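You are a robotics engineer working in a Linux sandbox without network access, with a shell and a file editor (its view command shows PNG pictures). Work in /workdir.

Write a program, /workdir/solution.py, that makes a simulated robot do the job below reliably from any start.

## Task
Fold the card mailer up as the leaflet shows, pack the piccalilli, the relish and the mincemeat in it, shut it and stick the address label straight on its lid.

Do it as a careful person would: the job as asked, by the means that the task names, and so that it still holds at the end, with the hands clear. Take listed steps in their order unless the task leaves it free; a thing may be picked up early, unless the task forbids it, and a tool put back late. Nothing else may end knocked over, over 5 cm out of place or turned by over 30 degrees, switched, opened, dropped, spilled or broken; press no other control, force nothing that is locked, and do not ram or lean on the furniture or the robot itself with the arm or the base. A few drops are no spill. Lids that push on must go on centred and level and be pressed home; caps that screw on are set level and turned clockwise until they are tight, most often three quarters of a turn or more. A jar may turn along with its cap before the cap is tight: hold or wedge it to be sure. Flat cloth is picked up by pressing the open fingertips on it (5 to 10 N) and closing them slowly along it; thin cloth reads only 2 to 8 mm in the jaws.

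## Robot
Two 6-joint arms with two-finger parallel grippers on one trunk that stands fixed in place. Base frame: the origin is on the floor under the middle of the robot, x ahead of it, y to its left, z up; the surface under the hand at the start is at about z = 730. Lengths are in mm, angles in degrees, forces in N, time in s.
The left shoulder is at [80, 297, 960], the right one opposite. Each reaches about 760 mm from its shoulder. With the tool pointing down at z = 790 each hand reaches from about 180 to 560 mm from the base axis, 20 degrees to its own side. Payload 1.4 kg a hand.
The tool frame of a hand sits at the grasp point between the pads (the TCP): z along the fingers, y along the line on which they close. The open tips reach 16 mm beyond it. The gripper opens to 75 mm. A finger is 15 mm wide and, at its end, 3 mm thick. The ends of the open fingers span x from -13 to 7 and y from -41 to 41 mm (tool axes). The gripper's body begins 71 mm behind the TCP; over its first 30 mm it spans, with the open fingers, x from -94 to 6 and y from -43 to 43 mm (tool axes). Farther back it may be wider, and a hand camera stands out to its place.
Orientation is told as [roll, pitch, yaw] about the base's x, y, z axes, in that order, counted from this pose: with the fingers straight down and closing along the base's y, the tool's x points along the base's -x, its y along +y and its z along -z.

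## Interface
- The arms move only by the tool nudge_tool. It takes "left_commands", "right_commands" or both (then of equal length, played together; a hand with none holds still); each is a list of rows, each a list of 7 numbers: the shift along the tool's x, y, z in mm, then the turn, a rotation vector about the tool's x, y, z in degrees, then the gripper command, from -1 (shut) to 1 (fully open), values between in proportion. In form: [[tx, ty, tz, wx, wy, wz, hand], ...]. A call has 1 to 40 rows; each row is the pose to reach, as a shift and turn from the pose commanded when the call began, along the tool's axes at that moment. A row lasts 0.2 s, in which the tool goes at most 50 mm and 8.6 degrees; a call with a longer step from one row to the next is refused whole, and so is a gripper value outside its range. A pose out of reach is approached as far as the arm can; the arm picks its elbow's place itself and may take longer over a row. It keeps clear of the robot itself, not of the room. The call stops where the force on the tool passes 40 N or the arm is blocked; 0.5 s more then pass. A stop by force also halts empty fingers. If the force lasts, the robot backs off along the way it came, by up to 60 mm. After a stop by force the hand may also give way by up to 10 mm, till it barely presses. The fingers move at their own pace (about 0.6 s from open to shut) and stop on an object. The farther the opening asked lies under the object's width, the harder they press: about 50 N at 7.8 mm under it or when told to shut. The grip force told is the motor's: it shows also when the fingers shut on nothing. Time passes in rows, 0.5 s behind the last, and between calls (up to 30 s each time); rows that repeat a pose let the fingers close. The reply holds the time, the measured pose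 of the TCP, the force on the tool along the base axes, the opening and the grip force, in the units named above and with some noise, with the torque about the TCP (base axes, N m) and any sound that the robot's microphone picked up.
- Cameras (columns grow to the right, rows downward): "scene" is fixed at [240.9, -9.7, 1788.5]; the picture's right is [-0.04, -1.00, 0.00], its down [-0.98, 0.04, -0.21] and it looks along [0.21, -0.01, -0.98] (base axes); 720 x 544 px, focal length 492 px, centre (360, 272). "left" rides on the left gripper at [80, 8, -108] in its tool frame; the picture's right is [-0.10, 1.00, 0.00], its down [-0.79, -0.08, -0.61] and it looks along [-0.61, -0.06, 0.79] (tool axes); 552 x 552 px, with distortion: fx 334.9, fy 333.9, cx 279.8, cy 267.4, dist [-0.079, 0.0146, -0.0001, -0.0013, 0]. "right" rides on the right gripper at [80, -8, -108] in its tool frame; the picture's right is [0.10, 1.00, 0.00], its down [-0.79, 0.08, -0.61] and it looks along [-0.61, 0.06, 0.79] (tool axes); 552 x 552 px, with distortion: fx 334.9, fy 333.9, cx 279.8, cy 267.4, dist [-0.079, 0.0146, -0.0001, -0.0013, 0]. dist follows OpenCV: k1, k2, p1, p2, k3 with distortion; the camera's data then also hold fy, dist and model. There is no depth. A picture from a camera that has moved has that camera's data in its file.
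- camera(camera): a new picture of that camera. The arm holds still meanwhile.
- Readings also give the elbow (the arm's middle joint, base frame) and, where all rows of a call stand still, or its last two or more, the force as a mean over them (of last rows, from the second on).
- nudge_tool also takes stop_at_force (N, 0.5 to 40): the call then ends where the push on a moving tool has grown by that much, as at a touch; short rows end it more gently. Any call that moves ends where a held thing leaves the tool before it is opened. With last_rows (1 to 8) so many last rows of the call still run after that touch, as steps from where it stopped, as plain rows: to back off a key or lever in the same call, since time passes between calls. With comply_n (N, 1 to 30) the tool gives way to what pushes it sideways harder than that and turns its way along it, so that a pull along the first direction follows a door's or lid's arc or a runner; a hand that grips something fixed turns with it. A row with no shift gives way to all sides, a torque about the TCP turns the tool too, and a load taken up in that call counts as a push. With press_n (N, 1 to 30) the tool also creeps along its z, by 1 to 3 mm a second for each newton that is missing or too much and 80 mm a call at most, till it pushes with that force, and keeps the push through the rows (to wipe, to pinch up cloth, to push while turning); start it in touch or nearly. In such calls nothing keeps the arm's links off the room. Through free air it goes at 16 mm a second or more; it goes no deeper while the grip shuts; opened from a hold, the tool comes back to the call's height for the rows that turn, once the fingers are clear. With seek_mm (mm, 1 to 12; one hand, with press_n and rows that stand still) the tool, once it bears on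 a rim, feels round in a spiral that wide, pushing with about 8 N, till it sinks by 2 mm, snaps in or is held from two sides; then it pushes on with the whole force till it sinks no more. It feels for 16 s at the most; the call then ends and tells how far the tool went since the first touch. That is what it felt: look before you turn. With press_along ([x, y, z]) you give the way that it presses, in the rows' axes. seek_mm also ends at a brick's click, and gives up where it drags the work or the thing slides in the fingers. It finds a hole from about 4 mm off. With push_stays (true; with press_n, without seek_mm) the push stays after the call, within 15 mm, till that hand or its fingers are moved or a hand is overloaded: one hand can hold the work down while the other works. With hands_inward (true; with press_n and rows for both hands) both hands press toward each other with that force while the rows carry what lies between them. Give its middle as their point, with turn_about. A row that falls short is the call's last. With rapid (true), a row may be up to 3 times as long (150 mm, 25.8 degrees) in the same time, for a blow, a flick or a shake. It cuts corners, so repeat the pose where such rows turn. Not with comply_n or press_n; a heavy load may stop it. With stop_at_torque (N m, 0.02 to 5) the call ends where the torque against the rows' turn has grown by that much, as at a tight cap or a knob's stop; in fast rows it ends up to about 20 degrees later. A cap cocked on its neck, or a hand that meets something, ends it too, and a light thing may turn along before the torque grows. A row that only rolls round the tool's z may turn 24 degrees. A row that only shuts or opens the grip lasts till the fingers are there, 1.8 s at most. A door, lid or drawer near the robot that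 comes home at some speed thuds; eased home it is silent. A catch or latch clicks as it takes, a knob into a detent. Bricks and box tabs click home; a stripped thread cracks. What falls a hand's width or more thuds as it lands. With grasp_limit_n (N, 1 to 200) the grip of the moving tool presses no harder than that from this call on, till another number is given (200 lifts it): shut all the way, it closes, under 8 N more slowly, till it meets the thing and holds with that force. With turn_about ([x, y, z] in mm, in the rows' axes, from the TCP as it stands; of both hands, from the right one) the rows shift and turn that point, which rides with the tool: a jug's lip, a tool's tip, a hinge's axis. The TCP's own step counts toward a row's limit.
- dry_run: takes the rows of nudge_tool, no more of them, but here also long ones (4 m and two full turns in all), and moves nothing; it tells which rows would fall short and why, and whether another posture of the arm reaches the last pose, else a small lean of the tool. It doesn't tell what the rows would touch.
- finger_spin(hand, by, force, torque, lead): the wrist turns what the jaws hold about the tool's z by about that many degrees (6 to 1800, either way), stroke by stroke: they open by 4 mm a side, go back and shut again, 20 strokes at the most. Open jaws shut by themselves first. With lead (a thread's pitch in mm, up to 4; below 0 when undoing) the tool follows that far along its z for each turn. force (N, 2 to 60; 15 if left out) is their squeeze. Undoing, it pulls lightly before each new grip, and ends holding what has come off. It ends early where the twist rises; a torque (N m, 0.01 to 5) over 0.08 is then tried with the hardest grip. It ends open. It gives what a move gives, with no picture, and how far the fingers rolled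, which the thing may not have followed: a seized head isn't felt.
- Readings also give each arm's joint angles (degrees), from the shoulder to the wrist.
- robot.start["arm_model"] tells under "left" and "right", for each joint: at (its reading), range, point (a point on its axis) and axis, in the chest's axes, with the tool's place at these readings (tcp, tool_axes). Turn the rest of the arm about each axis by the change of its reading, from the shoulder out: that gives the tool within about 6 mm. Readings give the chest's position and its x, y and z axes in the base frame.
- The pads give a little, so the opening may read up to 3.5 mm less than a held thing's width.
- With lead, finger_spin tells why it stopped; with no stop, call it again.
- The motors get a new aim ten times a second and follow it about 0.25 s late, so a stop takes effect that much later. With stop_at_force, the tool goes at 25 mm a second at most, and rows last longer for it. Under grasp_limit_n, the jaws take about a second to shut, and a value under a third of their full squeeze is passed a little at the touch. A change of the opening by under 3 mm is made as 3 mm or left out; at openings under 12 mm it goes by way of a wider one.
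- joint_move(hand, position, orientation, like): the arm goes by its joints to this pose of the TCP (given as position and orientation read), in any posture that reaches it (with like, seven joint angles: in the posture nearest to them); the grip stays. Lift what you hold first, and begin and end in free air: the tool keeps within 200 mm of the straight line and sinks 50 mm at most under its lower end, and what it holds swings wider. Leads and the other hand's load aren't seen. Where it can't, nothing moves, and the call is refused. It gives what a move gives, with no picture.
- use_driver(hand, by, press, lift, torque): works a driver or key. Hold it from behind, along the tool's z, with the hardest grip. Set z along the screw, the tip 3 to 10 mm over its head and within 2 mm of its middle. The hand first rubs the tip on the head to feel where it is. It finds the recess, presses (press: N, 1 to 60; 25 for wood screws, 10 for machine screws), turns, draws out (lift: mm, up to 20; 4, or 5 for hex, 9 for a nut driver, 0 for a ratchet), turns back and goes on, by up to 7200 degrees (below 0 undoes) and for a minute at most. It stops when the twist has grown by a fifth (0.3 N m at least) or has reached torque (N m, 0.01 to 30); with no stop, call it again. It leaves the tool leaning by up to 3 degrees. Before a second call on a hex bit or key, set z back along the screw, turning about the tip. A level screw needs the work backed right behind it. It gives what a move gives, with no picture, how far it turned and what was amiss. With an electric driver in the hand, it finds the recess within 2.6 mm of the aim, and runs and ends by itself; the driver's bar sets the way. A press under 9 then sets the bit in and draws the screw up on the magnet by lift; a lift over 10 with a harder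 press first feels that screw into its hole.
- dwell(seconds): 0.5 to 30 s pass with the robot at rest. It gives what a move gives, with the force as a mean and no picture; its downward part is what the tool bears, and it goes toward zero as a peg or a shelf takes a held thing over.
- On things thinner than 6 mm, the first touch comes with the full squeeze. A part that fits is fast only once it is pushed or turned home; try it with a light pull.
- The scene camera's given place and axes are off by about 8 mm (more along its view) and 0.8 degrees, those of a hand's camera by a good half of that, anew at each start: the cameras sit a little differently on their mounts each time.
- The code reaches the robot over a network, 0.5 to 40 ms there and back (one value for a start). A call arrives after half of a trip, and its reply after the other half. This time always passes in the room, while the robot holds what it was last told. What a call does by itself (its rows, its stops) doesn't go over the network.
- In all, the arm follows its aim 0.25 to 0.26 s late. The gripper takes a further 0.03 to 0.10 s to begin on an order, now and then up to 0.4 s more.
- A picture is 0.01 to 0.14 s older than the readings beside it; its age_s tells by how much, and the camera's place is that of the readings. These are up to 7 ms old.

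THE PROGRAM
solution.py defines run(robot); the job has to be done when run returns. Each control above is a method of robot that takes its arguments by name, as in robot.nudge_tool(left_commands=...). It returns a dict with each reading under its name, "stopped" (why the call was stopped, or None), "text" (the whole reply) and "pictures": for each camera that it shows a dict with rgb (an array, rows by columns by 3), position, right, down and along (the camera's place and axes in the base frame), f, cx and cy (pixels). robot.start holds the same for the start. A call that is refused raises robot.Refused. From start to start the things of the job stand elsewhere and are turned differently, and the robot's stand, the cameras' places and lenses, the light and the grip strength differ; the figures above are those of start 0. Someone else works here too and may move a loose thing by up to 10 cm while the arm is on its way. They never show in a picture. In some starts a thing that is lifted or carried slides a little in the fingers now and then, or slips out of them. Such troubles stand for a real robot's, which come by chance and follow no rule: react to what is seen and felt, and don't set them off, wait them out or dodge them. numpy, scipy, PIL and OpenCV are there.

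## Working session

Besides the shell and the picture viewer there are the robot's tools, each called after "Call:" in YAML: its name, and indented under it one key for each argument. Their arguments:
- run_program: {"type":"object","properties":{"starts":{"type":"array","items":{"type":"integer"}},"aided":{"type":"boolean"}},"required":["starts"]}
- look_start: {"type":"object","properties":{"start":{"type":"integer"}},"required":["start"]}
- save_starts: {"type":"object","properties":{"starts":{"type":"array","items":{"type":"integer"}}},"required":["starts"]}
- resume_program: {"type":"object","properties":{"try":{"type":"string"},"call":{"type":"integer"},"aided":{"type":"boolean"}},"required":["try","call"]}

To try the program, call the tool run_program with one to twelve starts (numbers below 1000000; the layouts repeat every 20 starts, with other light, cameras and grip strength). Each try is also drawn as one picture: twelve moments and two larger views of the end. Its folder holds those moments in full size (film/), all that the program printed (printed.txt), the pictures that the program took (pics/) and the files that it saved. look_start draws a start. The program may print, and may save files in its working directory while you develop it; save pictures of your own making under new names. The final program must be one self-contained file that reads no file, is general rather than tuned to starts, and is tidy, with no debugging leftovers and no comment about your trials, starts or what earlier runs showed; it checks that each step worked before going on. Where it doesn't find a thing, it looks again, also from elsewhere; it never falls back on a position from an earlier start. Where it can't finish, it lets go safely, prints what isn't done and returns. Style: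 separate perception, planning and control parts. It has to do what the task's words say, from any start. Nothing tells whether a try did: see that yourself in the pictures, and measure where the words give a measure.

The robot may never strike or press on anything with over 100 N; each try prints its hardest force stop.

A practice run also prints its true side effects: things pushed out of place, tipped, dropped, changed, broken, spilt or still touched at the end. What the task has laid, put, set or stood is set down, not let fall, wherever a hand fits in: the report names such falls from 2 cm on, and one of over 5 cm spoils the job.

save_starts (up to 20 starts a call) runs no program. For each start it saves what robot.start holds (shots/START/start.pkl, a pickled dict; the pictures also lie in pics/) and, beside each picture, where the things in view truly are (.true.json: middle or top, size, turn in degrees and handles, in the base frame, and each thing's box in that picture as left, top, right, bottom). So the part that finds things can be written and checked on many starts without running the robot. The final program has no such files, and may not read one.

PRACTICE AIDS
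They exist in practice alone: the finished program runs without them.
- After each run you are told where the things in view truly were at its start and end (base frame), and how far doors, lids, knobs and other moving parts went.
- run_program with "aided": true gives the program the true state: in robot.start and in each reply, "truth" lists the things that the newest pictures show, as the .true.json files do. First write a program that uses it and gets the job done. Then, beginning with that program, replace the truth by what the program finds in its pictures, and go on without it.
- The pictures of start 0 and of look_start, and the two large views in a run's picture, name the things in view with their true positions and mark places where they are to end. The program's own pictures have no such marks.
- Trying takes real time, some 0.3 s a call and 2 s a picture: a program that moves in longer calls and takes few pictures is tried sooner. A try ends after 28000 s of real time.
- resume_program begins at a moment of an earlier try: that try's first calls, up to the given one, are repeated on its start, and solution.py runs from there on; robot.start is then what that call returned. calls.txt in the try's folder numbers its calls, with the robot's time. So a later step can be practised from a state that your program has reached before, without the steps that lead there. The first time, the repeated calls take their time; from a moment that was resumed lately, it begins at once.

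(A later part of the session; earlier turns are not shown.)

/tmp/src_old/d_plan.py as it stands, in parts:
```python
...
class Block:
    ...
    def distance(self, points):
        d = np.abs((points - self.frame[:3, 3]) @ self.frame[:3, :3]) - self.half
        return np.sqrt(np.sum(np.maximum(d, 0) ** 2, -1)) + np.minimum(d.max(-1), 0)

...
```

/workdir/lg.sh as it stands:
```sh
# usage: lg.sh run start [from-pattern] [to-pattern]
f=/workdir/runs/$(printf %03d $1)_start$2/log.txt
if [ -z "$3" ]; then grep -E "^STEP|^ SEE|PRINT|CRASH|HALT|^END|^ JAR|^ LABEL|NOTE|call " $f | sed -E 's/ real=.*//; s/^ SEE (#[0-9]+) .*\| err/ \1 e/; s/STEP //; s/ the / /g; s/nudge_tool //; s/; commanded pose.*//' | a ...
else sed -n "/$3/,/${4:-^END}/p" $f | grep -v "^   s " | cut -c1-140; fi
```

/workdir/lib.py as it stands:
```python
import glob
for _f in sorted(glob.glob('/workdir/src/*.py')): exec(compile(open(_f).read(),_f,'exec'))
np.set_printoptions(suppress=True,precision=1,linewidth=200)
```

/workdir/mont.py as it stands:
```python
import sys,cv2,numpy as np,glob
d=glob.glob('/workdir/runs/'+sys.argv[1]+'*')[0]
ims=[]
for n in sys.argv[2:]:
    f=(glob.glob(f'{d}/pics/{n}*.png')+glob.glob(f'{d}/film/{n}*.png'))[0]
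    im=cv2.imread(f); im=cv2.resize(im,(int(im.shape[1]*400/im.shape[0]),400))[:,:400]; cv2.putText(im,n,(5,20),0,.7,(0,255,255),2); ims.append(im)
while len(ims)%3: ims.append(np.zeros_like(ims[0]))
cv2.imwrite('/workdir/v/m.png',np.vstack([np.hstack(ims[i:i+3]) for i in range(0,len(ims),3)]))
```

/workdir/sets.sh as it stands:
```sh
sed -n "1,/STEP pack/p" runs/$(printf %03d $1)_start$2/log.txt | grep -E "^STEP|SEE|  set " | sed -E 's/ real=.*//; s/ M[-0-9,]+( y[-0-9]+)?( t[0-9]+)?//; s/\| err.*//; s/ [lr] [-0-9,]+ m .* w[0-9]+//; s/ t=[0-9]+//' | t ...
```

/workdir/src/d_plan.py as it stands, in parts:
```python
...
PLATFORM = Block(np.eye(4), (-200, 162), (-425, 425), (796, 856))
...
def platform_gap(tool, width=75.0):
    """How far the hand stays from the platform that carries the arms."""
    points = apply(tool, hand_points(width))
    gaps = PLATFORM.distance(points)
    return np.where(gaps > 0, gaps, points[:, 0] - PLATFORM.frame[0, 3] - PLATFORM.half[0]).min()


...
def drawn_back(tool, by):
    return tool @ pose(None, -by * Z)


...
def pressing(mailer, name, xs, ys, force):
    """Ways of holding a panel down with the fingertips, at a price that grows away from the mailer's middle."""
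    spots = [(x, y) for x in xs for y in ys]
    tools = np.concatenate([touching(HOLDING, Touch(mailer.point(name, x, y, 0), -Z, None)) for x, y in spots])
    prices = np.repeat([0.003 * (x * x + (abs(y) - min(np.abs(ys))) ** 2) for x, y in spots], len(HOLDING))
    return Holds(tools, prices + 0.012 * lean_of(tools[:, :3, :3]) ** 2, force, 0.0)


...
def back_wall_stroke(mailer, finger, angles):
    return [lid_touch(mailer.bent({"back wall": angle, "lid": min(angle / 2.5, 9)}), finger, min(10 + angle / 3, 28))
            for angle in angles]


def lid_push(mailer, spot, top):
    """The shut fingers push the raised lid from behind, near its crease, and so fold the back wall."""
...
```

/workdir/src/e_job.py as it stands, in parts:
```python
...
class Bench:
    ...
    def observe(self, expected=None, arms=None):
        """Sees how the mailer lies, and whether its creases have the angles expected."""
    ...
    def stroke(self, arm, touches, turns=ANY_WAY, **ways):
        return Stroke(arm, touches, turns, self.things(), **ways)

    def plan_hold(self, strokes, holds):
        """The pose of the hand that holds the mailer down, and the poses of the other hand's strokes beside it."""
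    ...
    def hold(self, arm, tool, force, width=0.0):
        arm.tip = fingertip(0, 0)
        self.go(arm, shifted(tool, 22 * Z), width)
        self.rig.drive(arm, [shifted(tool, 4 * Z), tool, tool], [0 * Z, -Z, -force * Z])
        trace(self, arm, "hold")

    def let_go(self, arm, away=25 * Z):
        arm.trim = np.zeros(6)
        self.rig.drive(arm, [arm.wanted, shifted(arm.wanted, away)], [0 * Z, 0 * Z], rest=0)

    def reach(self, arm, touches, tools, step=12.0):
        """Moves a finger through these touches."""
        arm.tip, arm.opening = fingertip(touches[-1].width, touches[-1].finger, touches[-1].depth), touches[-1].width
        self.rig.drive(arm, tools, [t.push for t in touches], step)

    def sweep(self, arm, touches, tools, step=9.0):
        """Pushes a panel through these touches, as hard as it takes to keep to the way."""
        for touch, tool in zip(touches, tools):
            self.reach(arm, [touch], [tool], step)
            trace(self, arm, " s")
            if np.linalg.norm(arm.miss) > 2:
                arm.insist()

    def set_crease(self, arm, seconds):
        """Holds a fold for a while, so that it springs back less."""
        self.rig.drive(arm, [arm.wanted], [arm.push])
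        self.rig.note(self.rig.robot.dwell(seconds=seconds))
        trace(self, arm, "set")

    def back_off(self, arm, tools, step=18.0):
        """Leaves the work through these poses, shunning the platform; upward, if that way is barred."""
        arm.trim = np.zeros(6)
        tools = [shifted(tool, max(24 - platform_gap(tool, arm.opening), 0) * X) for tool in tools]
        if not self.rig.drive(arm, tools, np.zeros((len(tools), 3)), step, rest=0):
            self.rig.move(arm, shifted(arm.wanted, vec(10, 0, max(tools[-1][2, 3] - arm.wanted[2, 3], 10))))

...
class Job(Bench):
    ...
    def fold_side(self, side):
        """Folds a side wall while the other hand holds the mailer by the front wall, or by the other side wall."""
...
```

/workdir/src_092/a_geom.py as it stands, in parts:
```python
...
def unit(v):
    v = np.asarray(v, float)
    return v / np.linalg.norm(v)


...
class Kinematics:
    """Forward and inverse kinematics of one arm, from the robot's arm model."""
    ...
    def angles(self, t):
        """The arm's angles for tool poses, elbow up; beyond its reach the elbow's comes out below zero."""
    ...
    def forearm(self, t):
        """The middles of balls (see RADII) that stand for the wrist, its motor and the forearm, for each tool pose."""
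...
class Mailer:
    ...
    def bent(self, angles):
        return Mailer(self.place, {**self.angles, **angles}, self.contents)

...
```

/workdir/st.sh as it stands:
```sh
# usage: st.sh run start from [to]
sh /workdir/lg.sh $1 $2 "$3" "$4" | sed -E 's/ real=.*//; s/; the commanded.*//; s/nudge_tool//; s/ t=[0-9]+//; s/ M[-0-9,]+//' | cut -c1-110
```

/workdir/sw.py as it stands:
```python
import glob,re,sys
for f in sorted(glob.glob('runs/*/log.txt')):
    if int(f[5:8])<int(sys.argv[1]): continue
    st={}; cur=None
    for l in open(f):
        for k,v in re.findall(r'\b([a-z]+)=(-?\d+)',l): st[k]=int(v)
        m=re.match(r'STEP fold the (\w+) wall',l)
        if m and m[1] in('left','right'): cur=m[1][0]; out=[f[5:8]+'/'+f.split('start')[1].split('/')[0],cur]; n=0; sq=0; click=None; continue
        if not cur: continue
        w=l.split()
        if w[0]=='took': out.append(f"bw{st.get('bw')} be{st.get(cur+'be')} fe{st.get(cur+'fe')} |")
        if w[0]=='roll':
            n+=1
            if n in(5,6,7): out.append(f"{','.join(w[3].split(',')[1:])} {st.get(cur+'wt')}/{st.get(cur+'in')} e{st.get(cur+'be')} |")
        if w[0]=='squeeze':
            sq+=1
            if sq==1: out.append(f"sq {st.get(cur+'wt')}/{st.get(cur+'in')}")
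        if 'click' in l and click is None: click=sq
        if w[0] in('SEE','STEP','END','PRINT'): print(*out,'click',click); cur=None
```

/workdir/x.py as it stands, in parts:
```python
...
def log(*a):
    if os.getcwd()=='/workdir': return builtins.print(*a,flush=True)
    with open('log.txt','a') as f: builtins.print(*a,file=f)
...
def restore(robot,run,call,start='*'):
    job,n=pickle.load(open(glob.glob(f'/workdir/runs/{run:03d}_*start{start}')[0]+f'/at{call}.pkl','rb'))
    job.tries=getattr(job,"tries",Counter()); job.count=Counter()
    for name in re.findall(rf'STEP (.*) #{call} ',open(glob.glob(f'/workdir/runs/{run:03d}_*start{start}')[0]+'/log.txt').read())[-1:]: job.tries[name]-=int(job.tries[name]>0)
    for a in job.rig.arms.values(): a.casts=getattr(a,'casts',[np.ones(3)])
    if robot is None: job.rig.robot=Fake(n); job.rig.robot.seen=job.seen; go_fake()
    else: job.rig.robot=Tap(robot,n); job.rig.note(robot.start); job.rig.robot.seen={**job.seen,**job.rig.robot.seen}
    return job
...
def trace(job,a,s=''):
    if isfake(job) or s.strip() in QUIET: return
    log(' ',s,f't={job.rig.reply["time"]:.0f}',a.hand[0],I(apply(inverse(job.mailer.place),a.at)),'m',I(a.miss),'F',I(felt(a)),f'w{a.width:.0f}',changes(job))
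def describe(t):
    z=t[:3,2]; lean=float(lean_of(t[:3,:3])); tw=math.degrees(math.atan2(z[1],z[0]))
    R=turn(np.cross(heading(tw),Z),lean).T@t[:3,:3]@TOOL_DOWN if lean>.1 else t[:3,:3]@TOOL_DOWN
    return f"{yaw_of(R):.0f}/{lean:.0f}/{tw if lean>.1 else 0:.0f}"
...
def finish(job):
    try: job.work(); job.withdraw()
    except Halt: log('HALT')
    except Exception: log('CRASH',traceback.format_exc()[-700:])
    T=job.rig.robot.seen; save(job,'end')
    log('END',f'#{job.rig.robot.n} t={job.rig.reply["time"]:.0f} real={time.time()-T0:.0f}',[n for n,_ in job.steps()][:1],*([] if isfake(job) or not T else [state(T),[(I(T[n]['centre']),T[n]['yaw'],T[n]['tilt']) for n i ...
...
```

```bash
cd /workdir && cat > solution.py <<'EOF'
import sys; sys.path.insert(0,'/workdir')
from x import *
def fold_back_wall(self):
    arm, holder, mailer = self.right, self.left, self.mailer
    lifting = back_wall_stroke(mailer, -1, np.linspace(mailer.angles["back wall"] - 14, 125, 7))
    pushing = lid_push(mailer.bent({"back wall": 64}), (120, -62), 160)
    hold, (first, second) = self.plan_hold([self.stroke(arm, touches, turning=30) for touches in (lifting, pushing)],
                                           pressing(mailer, "left outer wall", (-20, 0), (160, 180), 28))
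    self.go(arm, drawn_back(first[0], 50), 60)
    self.hold(holder, hold, 28)
    self.reach(arm, lifting[:4], first[:4])
    self.sweep(arm, lifting[4:], first[4:], 12)
    self.back_off(arm, first[-2:1:-1] + [drawn_back(first[2], 55)])
    trace(self, arm, "off")
    self.mailer = pushing[0].mailer
    self.go(arm, drawn_back(second[0], 40), 0)
    self.reach(arm, pushing[:1], second[:1])
    self.sweep(arm, pushing[1:-2], second[1:-2])
    arm.trim = np.zeros(6)
    log([t.mailer.angles['back wall'] for t in pushing])
    for i,f in ((-2,8),(-2,14),(-1,14),(-1,20),(-1,26)):
        self.reach(arm, [pushing[i]._replace(push=f * unit(pushing[i].into - Z))], [second[i]])
        self.set_crease(arm, 1)
    self.back_off(arm, second[-2::-1] + [drawn_back(second[0], 40)])
    self.let_go(holder)
    self.observe({"back wall": 88})
def run(robot):
    job=restore(robot,94,119,307)
    Job.fold_back_wall=fold_back_wall
    HALT.add('pack the piccalilli'); HALT.add(('*',2)); finish(job)
EOF
```

```text
(no output)
```

Call:
resume_program:
  try: "094_start307"
  call: 119
  aided: true

```text
start 307: the program ran to its end; ended at 386 s after 38 calls; force stops 0; side effects: none; picture: runs/096_start307/film.png
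truly, at the start (base frame, mm): card mailer middle [357.0, 18.0, 740.0], turned -90.0 degrees; piccalilli middle [330.0, 373.0, 758.0], turned 3.0 degrees; card mailer inside top [361.0, 18.0, 742.0], turned -90.0 degrees; relish middle [448.0, 358.0, 758.0], turned -90.0 degrees; mincemeat middle [534.0, 308.0, 758.0], turned -75.0 degrees; address label middle [474.0, -317.0, 814.0], turned -90.0 degrees; label feeder middle [526.0, -317.0, 776.0], turned -90.0 degrees; card mailer right inner wall middle [358.0, -159.0, 740.0], turned to -0.0 degrees (shut 90.0, open 0.0); card mailer right wall top middle [358.0, -130.0, 740.0], turned to -0.0 degrees (shut 90.0, open 0.0); card mailer right outer wall middle [358.0, -100.0, 740.0], turned to 0.0 degrees (shut 90.0, open 0.0); card mailer right front ear middle [281.0, -92.0, 740.0], turned to -0.0 degrees (shut 90.0, open 0.0); card mailer right back ear middle [434.0, -92.0, 740.0], turned to 0.0 degrees (shut 90.0, open 0.0); card mailer right lid wing middle [513.0, -80.0, 740.0], turned to 0.0 degrees (shut 90.0, open 0.0)
truly, at the end (base frame, mm): card mailer middle [355.0, 18.0, 741.0], turned -90.0 degrees; piccalilli middle [330.0, 373.0, 758.0], turned 3.0 degrees; card mailer inside top [359.0, 18.0, 742.0], turned -90.0 degrees; relish middle [448.0, 358.0, 758.0], turned -90.0 degrees; mincemeat middle [534.0, 308.0, 758.0], turned -75.0 degrees; address label middle [474.0, -317.0, 814.0], turned -90.0 degrees; card mailer right lid wing middle [388.0, -81.0, 843.0], turned to -0.1 degrees (shut 90.0, open 0.0); card mailer left lid wing middle [390.0, 116.0, 843.0], turned to -0.0 degrees (shut 90.0, open 0.0); card mailer tuck flap middle [375.0, 18.0, 913.0], turned to 0.8 degrees (shut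 90.0, open 0.0); card mailer lid middle [389.0, 18.0, 842.0], turned to 1.6 degrees (shut 90.0, open 0.0); card mailer left front ear middle [287.0, 128.0, 758.0], turned to -1.1 degrees (shut 90.0, open 0.0); card mailer right back ear middle [417.0, -86.0, 768.0], turned to -43.8 degrees (shut 90.0, open 0.0); card mailer right front ear middle [285.0, -92.0, 758.0], turned to -1.1 degrees (shut 90.0, open 0.0); card mailer left back ear middle [419.0, 121.0, 768.0], turned to -43.8 degrees (shut 90.0, open 0.0); card mailer right wall top middle [354.0, -130.0, 740.0], turned to 0.0 degrees (shut 90.0, open 0.0); card mailer right inner wall middle [354.0, -159.0, 740.0], turned to -0.0 degrees (shut 90.0, open 0.0)
truly, parts that move: card mailer right inner wall turns from 90 (shut) to 0 (open) degrees: -0 at the start, -0 to -0 on the way, -0 at the end; card mailer right wall top turns from 90 (shut) to 0 (open) degrees: -0 at the start, -0 to -0 on the way, 0 at the end; card mailer right outer wall turns from 90 (shut) to 0 (open) degrees: 0 at the start, 0 to 0 on the way, 0 at the end; card mailer right front ear turns from 90 (shut) to 0 (open) degrees: -0 at the start, -1.1 to -0 on the way, -1.1 at the end; card mailer right back ear turns from 90 (shut) to 0 (open) degrees: 0 at the start, -78.8 to 0 on the way, -43.8 at the end; card mailer right lid wing turns from 90 (shut) to 0 (open) degrees: 0 at the start, -0.1 to 1.1 on the way, -0.1 at the end; card mailer left front ear turns from 90 (shut) to 0 (open) degrees: -1.1 at the start, -1.1 to -1.1 on the way, -1.1 at the end; card mailer left lid wing turns from 90 (shut) to 0 (open) degrees: 0 at the start, 0 to 0 on the way, -0 at the end
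Could not fold the front wall: the right hand has no room at [308. -28. 774.].
```

```bash
cd /workdir && sh st.sh 96 307 "fold the back wall" SEE; sh sets.sh 96 307; python sw.py 96
```

```text
STEP fold the back wall #119
   plan l 37 |-0/10/-150 |20/45/80 80/45/60 |-20/58/100 20/0/0
  hold l -1,181,2 m -1,1,0 F 0,0,-28 w0 y-90 t0 bw=41 fw=81
  off r 134,-113,186 m 3,-1,3 F -1,0,0 w60 bw=61
[64, np.float64(77.71428571428571), np.float64(91.42857142857143), np.float64(105.14285714285714), np.float64(
  set r 0,-60,40 m 3,2,-1 F -3,0,-7 w0 bw=143 lbe=-13 lid=8 rbe=-13
  set r -3,-59,36 m 0,3,-6 F -4,-1,-11 w0 bw=147 lbe=-23 lid=10 rbe=-23
  set r -5,-58,30 m 7,4,4 F -3,0,-15 w0 bw=153 fw=67 lbe=-44 lid=7 rbe=-44
  set r -10,-58,19 m 2,4,-7 F -3,-1,-17 w0 bw=162 fw=36 rbe=-78
  set r -12,-58,16 m 0,4,-10 F -4,-1,-21 w0 bw=163 fw=23 lid=12 rbe=-79
 SEE #155 y-90 t0 bw=99 fw=46 lbe=-44 lid=2 rbe=-44 | err -1,0,-1 lbe~-6 rbe~5

 fold the back wall #119 set bw=143 lbe=-13 lid=8 rbe=-13 set bw=147 lbe=-23 lid=10 rbe=-23 set bw=153 fw=67 lbe=-44 lid=7 rbe=-44 set bw=162 fw=36 rbe=-78 set bw=163 fw=
 fold the front wall #155 SEE #157 bw=99 fw=46 lbe=-44 lid=2 rbe=-44 
 fold the front wall #157 
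```

```bash
cd /workdir && sed -n '/STEP fold the right wall/,$p' runs/094_start305/log.txt | head -24 | cut -c1-250; ls runs/094_start305/pics/*.png | tail -2; python mont.py 094_start305 11_ $(ls runs/094_start305/pics/*.png | tail -2 | xargs -n1 basename | cut -c1-4)
```

```text
STEP fold the right wall #225 t=595 real=791 cpu=46
   plan l 33 |-90/32/-90 |-12/56/59 0/20/0 |-40/12/0
  took t=606 l -49,47,22 m 3,-1,3 F 0,-1,-2 w2 M358,-13,741 bw=82 fw=89 lfe=96
  carry t=607 l -50,44,22 m 1,-4,3 F 0,0,-1 w2 M359,-10,741 fw=90
  carry t=609 l -51,53,15 m 1,5,-4 F -1,0,2 w2 M359,0,758 y-90 t8 fw=85 low=4
   call 232 nudge_tool right hand out of reach, approached as far as the arm can: row 15 (row 15: the arm would meet the robot's body; short by 5.0 mm and 4.0 degrees)
   call 235 nudge_tool right hand out of reach, approached as far as the arm can: row 4 (row 4: the arm would meet the robot's body; short by 4.0 mm and 3.0 degrees)
   call 238 nudge_tool right hand out of reach, approached as far as the arm can: row 3 (row 3: the arm would meet the robot's body; short by 6.0 mm and 2.0 degrees)
PRINT Could not fold the right wall: the right hand is held up on its way.
 NOTE agreement 0.43
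 SEE #250 M362,0,740 y-91 t0 bw=80 fw=81 lbe=86 lfe=96 rbe=91 rfe=79 | err -10,6,0 fw~90 bw~85
 NOTE agreement 0.44
 SEE #252 M362,0,740 y-91 t0 bw=80 fw=81 lbe=86 lfe=96 rbe=91 rfe=79 | err -2,2,0 fw~90 bw~85
 NOTE agreement 0.44
 SEE #254 M362,0,740 y-91 t0 bw=80 fw=81 lbe=86 lfe=96 rbe=91 rfe=79 | err -1,1,0 fw~90 bw~85
PRINT Could not fold the left wall: the mailer cannot be made out.
 NOTE agreement 0.44
 SEE #256 M362,0,740 y-91 t0 bw=80 fw=81 lbe=86 lfe=96 rbe=91 rfe=79 | err -1,1,0 fw~90 bw~85
 NOTE agreement 0.44
 SEE #258 M362,0,740 y-91 t0 bw=80 fw=81 lbe=86 lfe=96 rbe=91 rfe=79 | err -7,-6,-2 fw~90 bw~85
 NOTE agreement 0.46
 SEE #260 M362,0,740 y-91 t0 bw=80 fw=81 lbe=86 lfe=96 rbe=91 rfe=79 | err -3,2,0 fw~90 bw~85
PRINT Could not fold the right wall: the mailer cannot be made out.
 NOTE agreement 0.44
runs/094_start305/pics/434_left.png
runs/094_start305/pics/435_right.png
```

View /workdir/v/m.png

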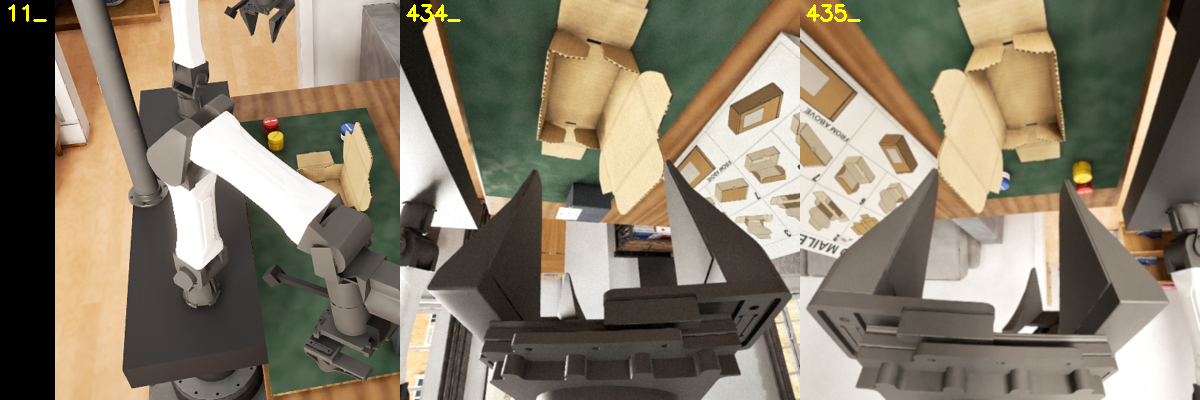

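```bash
cd /workdir && sed -n 1,175p src/d_plan.py
```

```text
# ======================================================================
# Planning
# ======================================================================

PLATFORM = Block(np.eye(4), (-200, 162), (-425, 425), (796, 856))
WRIST = vec(-44, 0, -150)
FINGER_SECTIONS = np.array([(16, -8, 7, 3.2), (4, -11, 7, 4), (-8, -16, 7, 6.5), (-20, -22, 7, 10), (-32, -32, 6, 14),
                            (-44, -48, 5, 19), (-56, -72, 4, 25), (-70, -86, 2, 28)], float)


BODY = np.array([[(-94, -43, -101), (6, 43, -71)], [(-74, -30, -196), (-14, 30, -101)],
                 [(64, -22, -126), (94, 22, -96)], [(0, -9, -122), (70, 9, -108)]], np.float32)


def hand_blocks(tool, width):
    blocks = [Block(tool, (-94, 6), (-43, 43), (-101, -71)), Block(tool, (-74, -14), (-30, 30), (-196, -101)),
              Block(tool, (64, 94), (-22, 22), (-126, -96)), Block(tool, (0, 70), (-9, 9), (-122, -108))]
    for side in (-1, 1):
        for (z0, *_), (z1, x0, x1, thick) in zip(FINGER_SECTIONS[[0, 2, 4]], FINGER_SECTIONS[[1, 3, 6]]):
            blocks.append(Block(tool, (x0, x1), (side * width / 2, side * (width / 2 + thick)), (z0, z1 - 12)))
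    return blocks


def finger_points(width):
    return np.array([(x, side * (width / 2 + y), z) for z, x0, x1, thick in FINGER_SECTIONS
                     for x in (x0, x1) for y in (0, thick) for side in (-1, 1)])


BODY_POINTS = np.vstack([block.edges(24) for block in hand_blocks(np.eye(4), 0)[:4]])


@lru_cache(None)
def hand_points(width):
    return np.vstack([finger_points(width), BODY_POINTS])


def platform_gap(tool, width=75.0):
    """How far the hand stays from the platform that carries the arms."""
    points = apply(tool, hand_points(width))
    gaps = PLATFORM.distance(points)
    return np.where(gaps > 0, gaps, points[:, 0] - PLATFORM.frame[0, 3] - PLATFORM.half[0]).min()


def box_distance(points, low, high):
    total = 0
    for p, a, b in zip(points, low, high):
        total = total + np.square(np.maximum(np.maximum(a - p, p - b), 0))
    return np.sqrt(total)


def room_wanted(z):
    """The clearance that a part of the hand should keep: none at the fingertips."""
    return np.clip(0.14 * (6 - z), 0, 12)


def hand_gaps(tools, width, cloud):
    """For each tool pose, by how much the fingers, and the hand's body, clear these points."""
    turns, places = tools[:, :3, :3].astype(np.float32), tools[:, :3, 3].astype(np.float32)
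    near = cloud[np.linalg.norm(cloud - places.mean(0), axis=1) < 235 + np.ptp(places, axis=0).max()]
    if not len(near):
        return np.full((2, len(tools)), 99.0)
    x, y, z = np.moveaxis((near.astype(np.float32) - places[:, None]) @ turns, -1, 0)
    y = np.abs(y)
    depth, low_x, _, thick = FINGER_SECTIONS[::-1].T
    outside = np.stack([np.maximum(np.interp(z, depth, low_x) - x, x - 7) * 0.9,
                        np.maximum(width / 2 - y, y - width / 2 - np.interp(z, depth, thick)),
                        np.maximum(z - 16, -71 - z)])
    gap = np.linalg.norm(np.maximum(outside, 0), axis=0) + np.minimum(outside.max(0), 0)
    return (gap - room_wanted(z)).min(1), np.min([box_distance((x, y, z), *ends).min(1) for ends in BODY], 0)


def ball_gaps(balls, points, radii=0.0):
    """For each set of an arm's balls, by how much it clears these points or balls."""
    squares = (np.sum(balls ** 2, -1)[..., None] + np.sum(points ** 2, -1)[..., None, :]
               - 2 * balls @ np.swapaxes(points, -1, -2))
    apart = np.sqrt(np.abs(squares))
    return (apart - Kinematics.RADII[:, None] - radii).min((1, 2))


def spread(tools, width):
    return hand_points(width) @ tools[:, :3, :3].transpose(0, 2, 1) + tools[:, None, :3, 3]


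def arms_margin(arm, tools, width, other):
    """For each tool pose, by how much the arm clears the other arm."""
    balls, points, found = arm.kin.forearm(tools), spread(tools, width), []
    for theirs, hand in zip(other.arm.kin.forearm(other.tools), spread(other.tools, other.width)):
        tips, body = hand_gaps(tools, width, hand)
        found += [tips - 6, body - 15, ball_gaps(balls, hand) - 21, ball_gaps(theirs[None], points) - 21,
                  ball_gaps(balls, theirs, Kinematics.RADII) - 22]
    return np.min(found, 0)


class Room:
    """What a hand has to keep clear of: the mailer in one or more shapes, and points on other things."""

    def __init__(self, mailers, things, without=()):
        cloud = np.vstack([mailer.cloud(without) for mailer in mailers] + [things])
        self.cloud = cloud[np.unique(np.round(cloud / 6), axis=0, return_index=True)[1]]
        self.sheets = list({(name, frame.round(1).tobytes()): (PANELS[name], inverse(frame))
                            for mailer in mailers for name, frame in mailer.frames.items() if name not in without}.values())

    def pierced(self, tools, width):
        """For each tool pose, whether a finger's shank goes through the card."""
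        lines = np.array([[(x0, side * (width / 2 + 2), 6), (x1, side * (width / 2 + 6), -70)]
                          for side in (-1, 1) for x0, x1 in ((4, 2), (-7, -50))])
        found = np.zeros((len(tools), len(lines)), bool)
        for panel, back in self.sheets:
            local = back @ tools
            a, b = np.einsum("nij,lkj->knli", local[:, :3, :3], lines) + local[:, None, :3, 3] + Z * THICK / 2
            through = a[..., 2] * b[..., 2] < 0
            a, b = a[through], b[through]
            found[through] |= panel.covers(a + (b - a) * a[:, 2:] / (a - b)[:, 2:])
        return found.any(1)


def margins(arm, tools, width, room, other=None):
    """For each tool pose, by how much the fingers, and the rest of the arm, clear all things."""
    depths, points, balls = hand_points(width)[:, 2], spread(tools, width), arm.kin.forearm(tools)
    above = points[..., 2] - BOARD_Z - room_wanted(depths)
    fingers, body = hand_gaps(tools, width, room.cloud)
    fingers = np.minimum(fingers, above[:, depths > -60].min(1)) - 8 * room.pierced(tools, width)
    rest = [body - 12, above[:, depths <= -60].min(1), PLATFORM.distance(points).min(1) - 8,
            (PLATFORM.distance(balls) - Kinematics.RADII).min(1) - 14, ball_gaps(balls, room.cloud[::5]) - 16]
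    if other is not None:
        rest.append(arms_margin(arm, tools, width, other))
    return np.array([fingers, np.min(rest, 0)])


def nearness(margin):
    return np.where(margin < -8, np.inf, 0.1 * np.maximum(10 - margin, 0) ** 2)


def strain(arm, tools, width, room, push=0 * Z, care=0.0):
    """What speaks against each tool pose: nearness to things and to the joints' limits."""
    slack = arm.kin.slack(arm.cal.solve(tools))
    cost = np.where(slack < 4, np.inf, 0.05 * np.maximum(20 - slack, 0) ** 2)
    able = np.flatnonzero(np.isfinite(cost))
    for part in np.array_split(able, len(able) // 100 + 1) if len(able) else ():
        fingers, rest = margins(arm, tools[part], width, room)
        rest = np.minimum(rest, PLATFORM.distance(spread(arm.straining(tools[part], push)[1], width)).min(1) - 12)
        cost[part] += 1.5 * np.maximum(care - fingers, 0) ** 2 + nearness(rest)
    return cost


def drawn_back(tool, by):
    return tool @ pose(None, -by * Z)


def postures(spins, leans, headings):
    """All these ways of holding the hand."""
    return np.array([tool_axes(spin, lean, toward) for spin in spins for lean in leans
                     for toward in (headings if lean else headings[:1])])


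def lean_of(turns):
    return np.degrees(np.arccos(np.clip(-turns[..., 2, 2], -1, 1)))


def fingertip(width, finger, depth=0.0):
    """The middle of one finger (1 or -1), or of both together (0), so far back from its end, in the tool's frame."""
    return vec(0, finger * (width / 2 + 1.6), 16 - depth)


Stance = namedtuple("Stance", "arm tools width")
Touch = namedtuple("Touch", "point into mailer push width finger depth liking", defaults=(0 * Z, 0.0, 0, 0.0, None))


def tip_first(finger, into, beyond=0 * Z, most=0.0):
    """A liking for postures in which a finger meets a face with its end: its shank leans away from the face, or out
    beyond its edge."""
    def cost(turns):
        dx, dy, dz = (into @ turns).T
```

```bash
cd /workdir && cat > t.py <<'EOF'
from x import *
job=restore(None,94,225,305)
real=Job.go
def go(self,arm,goal,width,load=0.0):
    b=arm.kin.forearm(goal[None])
    print(arm.hand,describe(goal),goal[:3,3],'plat',round(platform_gap(goal,width)),(PLATFORM.distance(b)-Kinematics.RADII).round(0))
    real(self,arm,goal,width,load)
Job.go=go
job.fold_side('right')
EOF
OMP_NUM_THREADS=1 python t.py; sed -n 175,240p src/d_plan.py; grep -h "robot's body" runs/09[4-6]*/log.txt runs/088*/log.txt | wc -l
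```

```text
   plan l 33 |-90/32/-90 |-12/56/59 0/20/0 |-40/12/0
left -91/32/-91 [292.3  76.8 821.2] plat 78 [[152. 180. 207. 165. 180. 205. 228. 263. 302.]]
right -12/56/59 [ 303.  -238.7  788.9] plat 3 [[ 85. 119. 151.  83.  90. 132. 171. 223. 277.]]
   PLATFORM gap right 0
right -40/12/0 [338.1 -91.6 826.6] plat 86 [[192. 219. 246. 206. 223. 233. 245. 266. 295.]]
left -68/25/-68 [335.4 152.7 990.4] plat 179 [[312. 338. 363. 333. 356. 345. 335. 330. 329.]]
right 68/25/68 [ 335.4 -129.8  990.4] plat 179 [[312. 338. 362. 332. 355. 344. 335. 330. 329.]]
        dx, dy, dz = (into @ turns).T
        back = np.maximum(finger * dy, 0) if finger else np.abs(dy)
        bulge = 0.39 * np.maximum(-dx, 0) + 0.23 * back - dz + 0.3 * np.minimum(turns[:, :, 2] @ beyond, 0)
        return np.where(bulge <= most, 50 * np.maximum(bulge + 0.15 - most, 0) ** 2, np.inf)
    return cost


def touching(turns, touch):
    """The tool poses, with these axes, in which the finger bears on a point, pushing along a direction."""
    into = np.asarray(touch.into, float)
    reach = np.abs(into @ turns) @ vec(7.5, 1.6 if touch.finger else 3.2 + touch.width / 2, 0)
    tools = np.tile(np.eye(4), (len(turns), 1, 1))
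    tools[:, :3, :3] = turns
    tools[:, :3, 3] = touch.point - reach[:, None] * into - turns @ fingertip(touch.width, touch.finger, touch.depth)
    return tools


class Stroke:
    """The ways in which a hand can go through a row of touches, turning by so much at most from one to the next."""

    def __init__(self, arm, touches, turns, things, upright=0.002, turning=35):
        self.arm, self.touches, self.turning = arm, touches, turning
        self.options = []
        for touch in touches:
            cost = upright * lean_of(turns) ** 2 + (touch.liking(turns) if touch.liking else 0)
            tools, cost = touching(turns, touch)[np.isfinite(cost)], cost[np.isfinite(cost)]
            room = Room([touch.mailer], things)
            cost = cost + strain(arm, tools, touch.width, room, touch.push)
            if touch is touches[0]:
                cost = cost + 0.3 * strain(arm, drawn_back(tools, 40), touch.width, room)
            best = np.argsort(cost)[:min(160, np.isfinite(cost).sum())]
            if not len(best):
                raise Trouble(f"the {arm.hand} hand has no room at {np.round(touch.point)}")
            self.options.append((tools[best], cost[best]))

    def best(self, other=None):
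        """The best tool pose for each touch, beside the other arm, and their cost."""
        total, came_from, before = None, [], None
        for touch, (tools, cost) in zip(self.touches, self.options):
            if other is not None:
                cost = cost + nearness(np.minimum(*(arms_margin(self.arm, poses, touch.width, other)
                                                    for poses in self.arm.straining(tools, touch.push))))
            if before is not None:
                trace = np.einsum("aij,bij->ab", before[:, :3, :3], tools[:, :3, :3])
                between = np.degrees(np.arccos(np.clip((trace - 1) / 2, -1, 1)))
                ways = total[:, None] + np.where(between <= self.turning, 0.004 * between ** 2, np.inf)
                came_from.append(ways.argmin(0))
                cost = cost + ways.min(0)
            total, before = cost, tools
        chosen = [int(total.argmin())]
        for step in came_from[::-1]:
            chosen.append(step[chosen[-1]])
        return [tools[i] for (tools, _), i in zip(self.options, chosen[::-1])], total.min() / math.sqrt(len(chosen))


Holds = namedtuple("Holds", "tools prices force width")


def pressing(mailer, name, xs, ys, force):
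    """Ways of holding a panel down with the fingertips, at a price that grows away from the mailer's middle."""
    spots = [(x, y) for x in xs for y in ys]
    tools = np.concatenate([touching(HOLDING, Touch(mailer.point(name, x, y, 0), -Z, None)) for x, y in spots])
    prices = np.repeat([0.003 * (x * x + (abs(y) - min(np.abs(ys))) ** 2) for x, y in spots], len(HOLDING))
    return Holds(tools, prices + 0.012 * lean_of(tools[:, :3, :3]) ** 2, force, 0.0)


14
```

```bash
cd /workdir && sed -n 1,222p src/b_see2.py
```

```text
# ----------------------------------------------------------------------
# Seeing how the mailer lies and how far it is folded
# ----------------------------------------------------------------------

NAMES = list(PANELS)


def hangs_on(name, other):
    return name is not None and (name == other or hangs_on(PANELS[name].parent, other))


def panel_edges():
    """Points along all cuts and creases: their panels, places, directions, outward directions, and which are creases."""
    found = []
    for index, (name, panel) in enumerate(PANELS.items()):
        points, tangents = along_outline(panel.outline, 5.0, 5.0)
        outward = tangents[:, ::-1] * (1, -1)
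        outward *= np.where(panel.covers(points + 0.3 * outward), -1, 1)[:, None]

        def on_crease(child):
            return (np.abs((points - child.hinge[:2]) @ child.outward[:2]) < 1) & child.covers(points + child.outward[:2])

        free = ~np.any([on_crease(child) & (child.parent == name) for child in PANELS.values()], 0)
        found.append([part[free] for part in (np.full(len(points), index), lift(points, -THICK / 2), lift(tangents),
                                              lift(outward), on_crease(panel) & (index > 0))])
    return [np.concatenate(part) for part in zip(*found)]


def panel_chart():
    cells = np.mgrid[-260:260, -260:260].reshape(2, -1).T + 0.5
    return np.max([(index + 1) * panel.covers(cells) for index, panel in enumerate(PANELS.values())], 0).reshape(520, 520) - 1


class Sight:
    """A picture of the mailer, ready to be compared with a model of it."""

    EDGES, CHART = panel_edges(), panel_chart()
    PARENTS = np.array([NAMES.index(panel.parent or "base") for panel in PANELS.values()])

    def __init__(self, view, board):
        self.view, self.shift = view, np.zeros(3)
        logs = np.log(view.image + 10)
        warmth, redness = logs[..., 0] - logs[..., 2], logs[..., 0] - logs[..., 1]
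        ground = view.ground(BOARD_Z)
        over_board = board.distance(ground) < 1
        sample = over_board & is_card(view.image)
        least = 0.55 * np.percentile(warmth[sample], 15) if sample.any() else 0.2
        brown = (warmth > least) & (redness > 0) & (redness < 0.65 * warmth)
        green = is_green(view.image) & (redness < -0.15)
        pale = (warmth < least) & (view.image.min(2) > 150)
        self.layers = np.dstack([logs, np.float32(brown) - np.float32(green | pale)])
        evidence = np.float32(brown & over_board) - np.float32(green | pale)
        self.evidence = cv2.resize(evidence, None, fx=1 / 3, fy=1 / 3, interpolation=cv2.INTER_AREA)

    def shape(self, mailer):
        shape = np.zeros(np.array(self.view.rgb.shape[:2]) // 3, np.uint8)
        corners = [apply(mailer.frames[name], lift(panel.outline, -THICK / 2)) for name, panel in PANELS.items()]
        pixels = (self.view.project(np.vstack(corners) + self.shift) - 1) / 3
        for part in np.split(pixels, np.cumsum([len(c) for c in corners])[:-1]):
            if part.min() > -3000:
                cv2.fillPoly(shape, [np.round(part * 16).astype(np.int32)], 1, shift=4)
        return shape

    def depths(self, frames, eye, points):
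        """How far along the line of sight to each point, as a share of it, each panel is met."""
        starts = np.einsum("kj,kji->ki", eye - frames[:, :3, 3], frames[:, :3, :3])
        rays = (points - eye) @ frames[:, :3, :3]
        share = -(starts[:, 2:] + THICK / 2) / np.where(rays[..., 2] == 0, 1e-9, rays[..., 2])
        cells = np.clip(starts[:, None, :2] + share[..., None] * rays[..., :2] + 260, 0, 519).astype(int)
        return np.where((self.CHART[cells[..., 0], cells[..., 1]] == np.arange(len(frames))[:, None]) & (share > 0), share, np.inf)

    def edges(self, mailer):
        """The model's edges in view: their panels, points, directions along and across, and which have card behind them."""
        frames, eye = np.array(list(mailer.frames.values())), self.view.pose[:3, 3] - self.shift
        owner, *flat, crease = self.EDGES
        points, along, outward = (np.einsum("nij,nj->ni", frames[owner, :3, :3], v) for v in flat)
        points += frames[owner, :3, 3]
        normal, beside, rays = frames[owner, :3, 2], frames[self.PARENTS[owner], :3, 2], points - eye
        outward = np.where(crease[:, None], outward - normal - beside, outward)
        across = np.cross(rays, along)
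        across *= (np.sign(np.sum(across * outward, 1)) / np.linalg.norm(across, axis=1))[:, None]
        bulge = np.where(crease, np.minimum(np.sum(across * outward, 1), 1), np.abs(np.sum(across * normal, 1)))
        points += across * (bulge * THICK / 2)[:, None]
        ridge = (np.sum(normal * beside, 1) < 0.8) & (np.maximum(np.sum(rays * normal, 1), np.sum(rays * beside, 1)) > 0)
        met = self.depths(frames, eye, points + across).min(0)
        seen = (ridge | ~crease) & (met > 1.012)
        return owner[seen], points[seen], along[seen], across[seen], np.isfinite(met[seen])

    def match(self, mailer, reach):
        """The model's edges, with how far off the picture's edge lies at each and how well it agrees."""
        owner, points, along, across, backed = self.edges(mailer)
        pixels, ahead, aside = self.view.project(np.array([points, points + along, points + across]) + self.shift)
        ahead, aside = ahead - pixels, aside - pixels
        scale = np.maximum(np.linalg.norm(aside, axis=1), 1e-3)
        steps = np.arange(-reach - 3, reach + 4)
        lines = pixels[:, None] + steps[:, None] * (aside / scale[:, None])[:, None]
        layers = sum(self.view.sample(lines + by * ahead[:, None], self.layers) for by in (-2.3, 0, 2.3)) / 3
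        rise = np.linalg.norm(layers[:, 2:, :3] - layers[:, :-2, :3], axis=2)
        a, b, c = rise[:, 1:-3], rise[:, 2:-2], rise[:, 3:-1]
        inner, outer = layers[:, :-6, 3], layers[:, 6:, 3]
        fitting = np.where(backed[:, None], 0.6 * (outer > 0.3), np.interp(outer, (-1, 0, 1), (1, 0.6, 0.6)))
        merit = np.clip(b / 0.2 - 0.15, 0, 1) * ((b >= a) & (b > c) & (inner > 0.3)) * fitting
        merit *= 1 - 0.5 * (steps[3:-3] / reach) ** 2
        rows, at = np.arange(len(points)), merit.argmax(1)
        a, b, c = a[rows, at], b[rows, at], c[rows, at]
        off = (at - reach + np.clip(0.5 * (a - c) / np.minimum(a - 2 * b + c, -1e-6), -0.5, 0.5)) / scale
        known = self.view.inside(pixels, 4) & (np.abs(layers[:, reach:reach + 7, 3]).max(1) > 0.5)
        return [part[known] for part in (owner, points, across, off, merit[rows, at])]

    def score(self, mailer, reach=2):
        return np.sum(self.match(mailer, reach)[-1] - 0.25) + 0.12 * np.sum(self.evidence * self.shape(mailer))


class MailerFit:
    """Fits the mailer's place and the angles of its creases to pictures."""

    MOVES = np.array([[hangs_on(name, other) for other in NAMES[1:]] for name in NAMES])

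    def __init__(self, views, board):
        self.sights = [Sight(view, board) for view in views]

    def score(self, mailer, reach=2):
        return sum(sight.score(mailer, reach) for sight in self.sights)

    def refine(self, start, reaches=(10, 7, 5, 3, 3)):
        """The model nearby whose edges lie best on those of the pictures."""
        spread = np.r_[12, 12, 4, np.full(len(NAMES) - 1, 5.0), np.full(3 * len(self.sights), 0.7)]
        mailer, x = start, np.zeros(len(spread))
        x[len(NAMES) + 2:] = np.ravel([sight.shift for sight in self.sights])
        for reach in reaches:
            pivots = np.array([mailer.place[:3, 3]] + [mailer.point(name, *PANELS[name].hinge) for name in NAMES[1:]])
            axes = np.radians([Z] + [mailer.direction(name, PANELS[name].axis) for name in NAMES[1:]])
            parts = []
            for index, sight in enumerate(self.sights):
                owner, points, across, off, merit = sight.match(mailer, reach)
                turning = np.einsum("nkj,nj->nk", np.cross(axes, points[:, None] - pivots), across)
                turning[:, 1:] *= self.MOVES[owner]
                parts.append((np.c_[across[:, :2], turning, np.kron(np.eye(len(self.sights))[index], across)], off, merit))
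            slopes, off, merit = (np.concatenate(part) for part in zip(*parts))
            step = np.zeros(len(x))
            for width in np.geomspace(reach, reach / 4, 4):
                weight = 0.2 * merit / (1 + ((off - slopes @ step) / width) ** 2) ** 2
                step = np.linalg.solve(slopes.T * weight @ slopes + np.diag(spread ** -2), slopes.T * weight @ off - x / spread ** 2)
            x += step
            mailer = Mailer(shifted(start.place @ flat_pose(0, 0, x[2]), (*x[:2], 0)),
                            {name: start.angles[name] + more for name, more in zip(NAMES[1:], x[3:])}, start.contents)
            for sight, shift in zip(self.sights, x[len(NAMES) + 2:].reshape(-1, 3)):
                sight.shift = shift.copy()
        return mailer

    def best(self, mailer, rivals, count=2, lead=2):
        """The mailer, or one of its rivals if that fits better by this lead."""
        shifts, top = [sight.shift for sight in self.sights], self.score(mailer) + lead
        for rival in sorted(rivals, key=lambda rival: -self.score(rival, 4))[:count]:
            rival = self.refine(rival)
            if self.score(rival) > top:
                mailer, shifts, top = rival, [sight.shift for sight in self.sights], self.score(rival)
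            for sight, shift in zip(self.sights, shifts):
                sight.shift = shift
        return mailer

    def displaced(self, mailer):
        """For each turn, the place up to a hand's length away at which the mailer would cover most card and least board."""
        cloud = mailer.cloud()[::8] - mailer.place[:3, 3]
        spots = mailer.place[:3, 3] + lift(np.mgrid[-132:133:12, -132:133:12].reshape(2, -1).T)
        found = []
        for yaw in range(-64, 65, 8):
            points = spots[:, None] + cloud @ turn(Z, yaw).T
            votes = sum(sight.view.sample((sight.view.project(points) - 1) / 3, sight.evidence) for sight in self.sights)
            found.append(mailer.moved(pose(turn(Z, yaw) @ mailer.place[:3, :3], spots[votes.sum(1).argmax()])))
        return found

    def agreement(self, mailer):
        """The share of the model's edges that the pictures have too."""
        return np.mean(np.concatenate([sight.match(mailer, 2)[-1] > 0.2 for sight in self.sights] + [np.zeros(5)]))

    def find(self, guesses):
        """The model that fits best, from these guesses and from all that differ from them by their place or by one fold."""
        likeliest = squared(guesses[0])
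        mailer = self.best(self.refine(likeliest), guesses[1:])
        for guess in (likeliest, *guesses[1:]):
            mailer = self.best(mailer, self.displaced(guess), 3)
        mailer = self.best(mailer, [likeliest.moved(shifted(mailer.place, 9 * heading(h))) for h in range(0, 360, 90)], 4)
        for side in SIDES:
            mailer = self.best(mailer, [mailer.bent(side_angles(side, *roll)) for roll in SIDE_SHAPES], 1)
        if likeliest.angles["tuck flap"] > 30:
            mailer = self.best(mailer, [likeliest.moved(mailer.place).bent({"lid": lid, "tuck flap": 135 - lid / 2})
                                        for lid in range(54, 91, 6)], 3)
        for name, angles in CREASE_RANGES.items():
            if name not in held_square(mailer):
                untouched = all(abs(guess.angles[name] - mailer.angles[name]) < 6 for guess in guesses)
                mailer = self.best(mailer, [mailer.bent({name: angle}) for angle in angles], 1, 6 if untouched else 2)
        return squared(self.refine(squared(mailer), (3, 3)))


SIDE_SHAPES = [(outer, roll) for outer in range(0, 71, 10) for roll in range(0, 2 * outer + 21, 20)] + [(90, 180)]
CREASE_RANGES = {"back wall": range(0, 97, 4), "front wall": range(0, 97, 8), "lid": range(-44, 96, 4),
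                 "tuck flap": range(-10, 111, 8),
                 **{f"{side} {part}": range(-9, 100, 9) for side in SIDES for part in ("lid wing", "front ear", "back ear")}}


def side_angles(side, outer, roll):
    return {side + " outer wall": outer, side + " wall top": roll / 2, side + " inner wall": roll / 2}


def is_locked(mailer, side):
    """A side wall stays upright only if it is locked."""
    return mailer.angles[side + " outer wall"] > 78


def held_square(mailer):
    parts = ("outer wall", "wall top", "inner wall", "front ear", "back ear")
    names = [f"{side} {part}" for side in SIDES if is_locked(mailer, side) for part in parts]
    return names and names + ["front wall", "back wall"]


def squared(mailer):
    """The mailer with all that its locked side walls hold at right angles, and the lid's slope kept."""
    angles = dict.fromkeys(held_square(mailer), 90.0)
    return mailer.bent({**angles, "lid": mailer.angles["lid"] + mailer.angles["back wall"] - 90} if angles else {})
```

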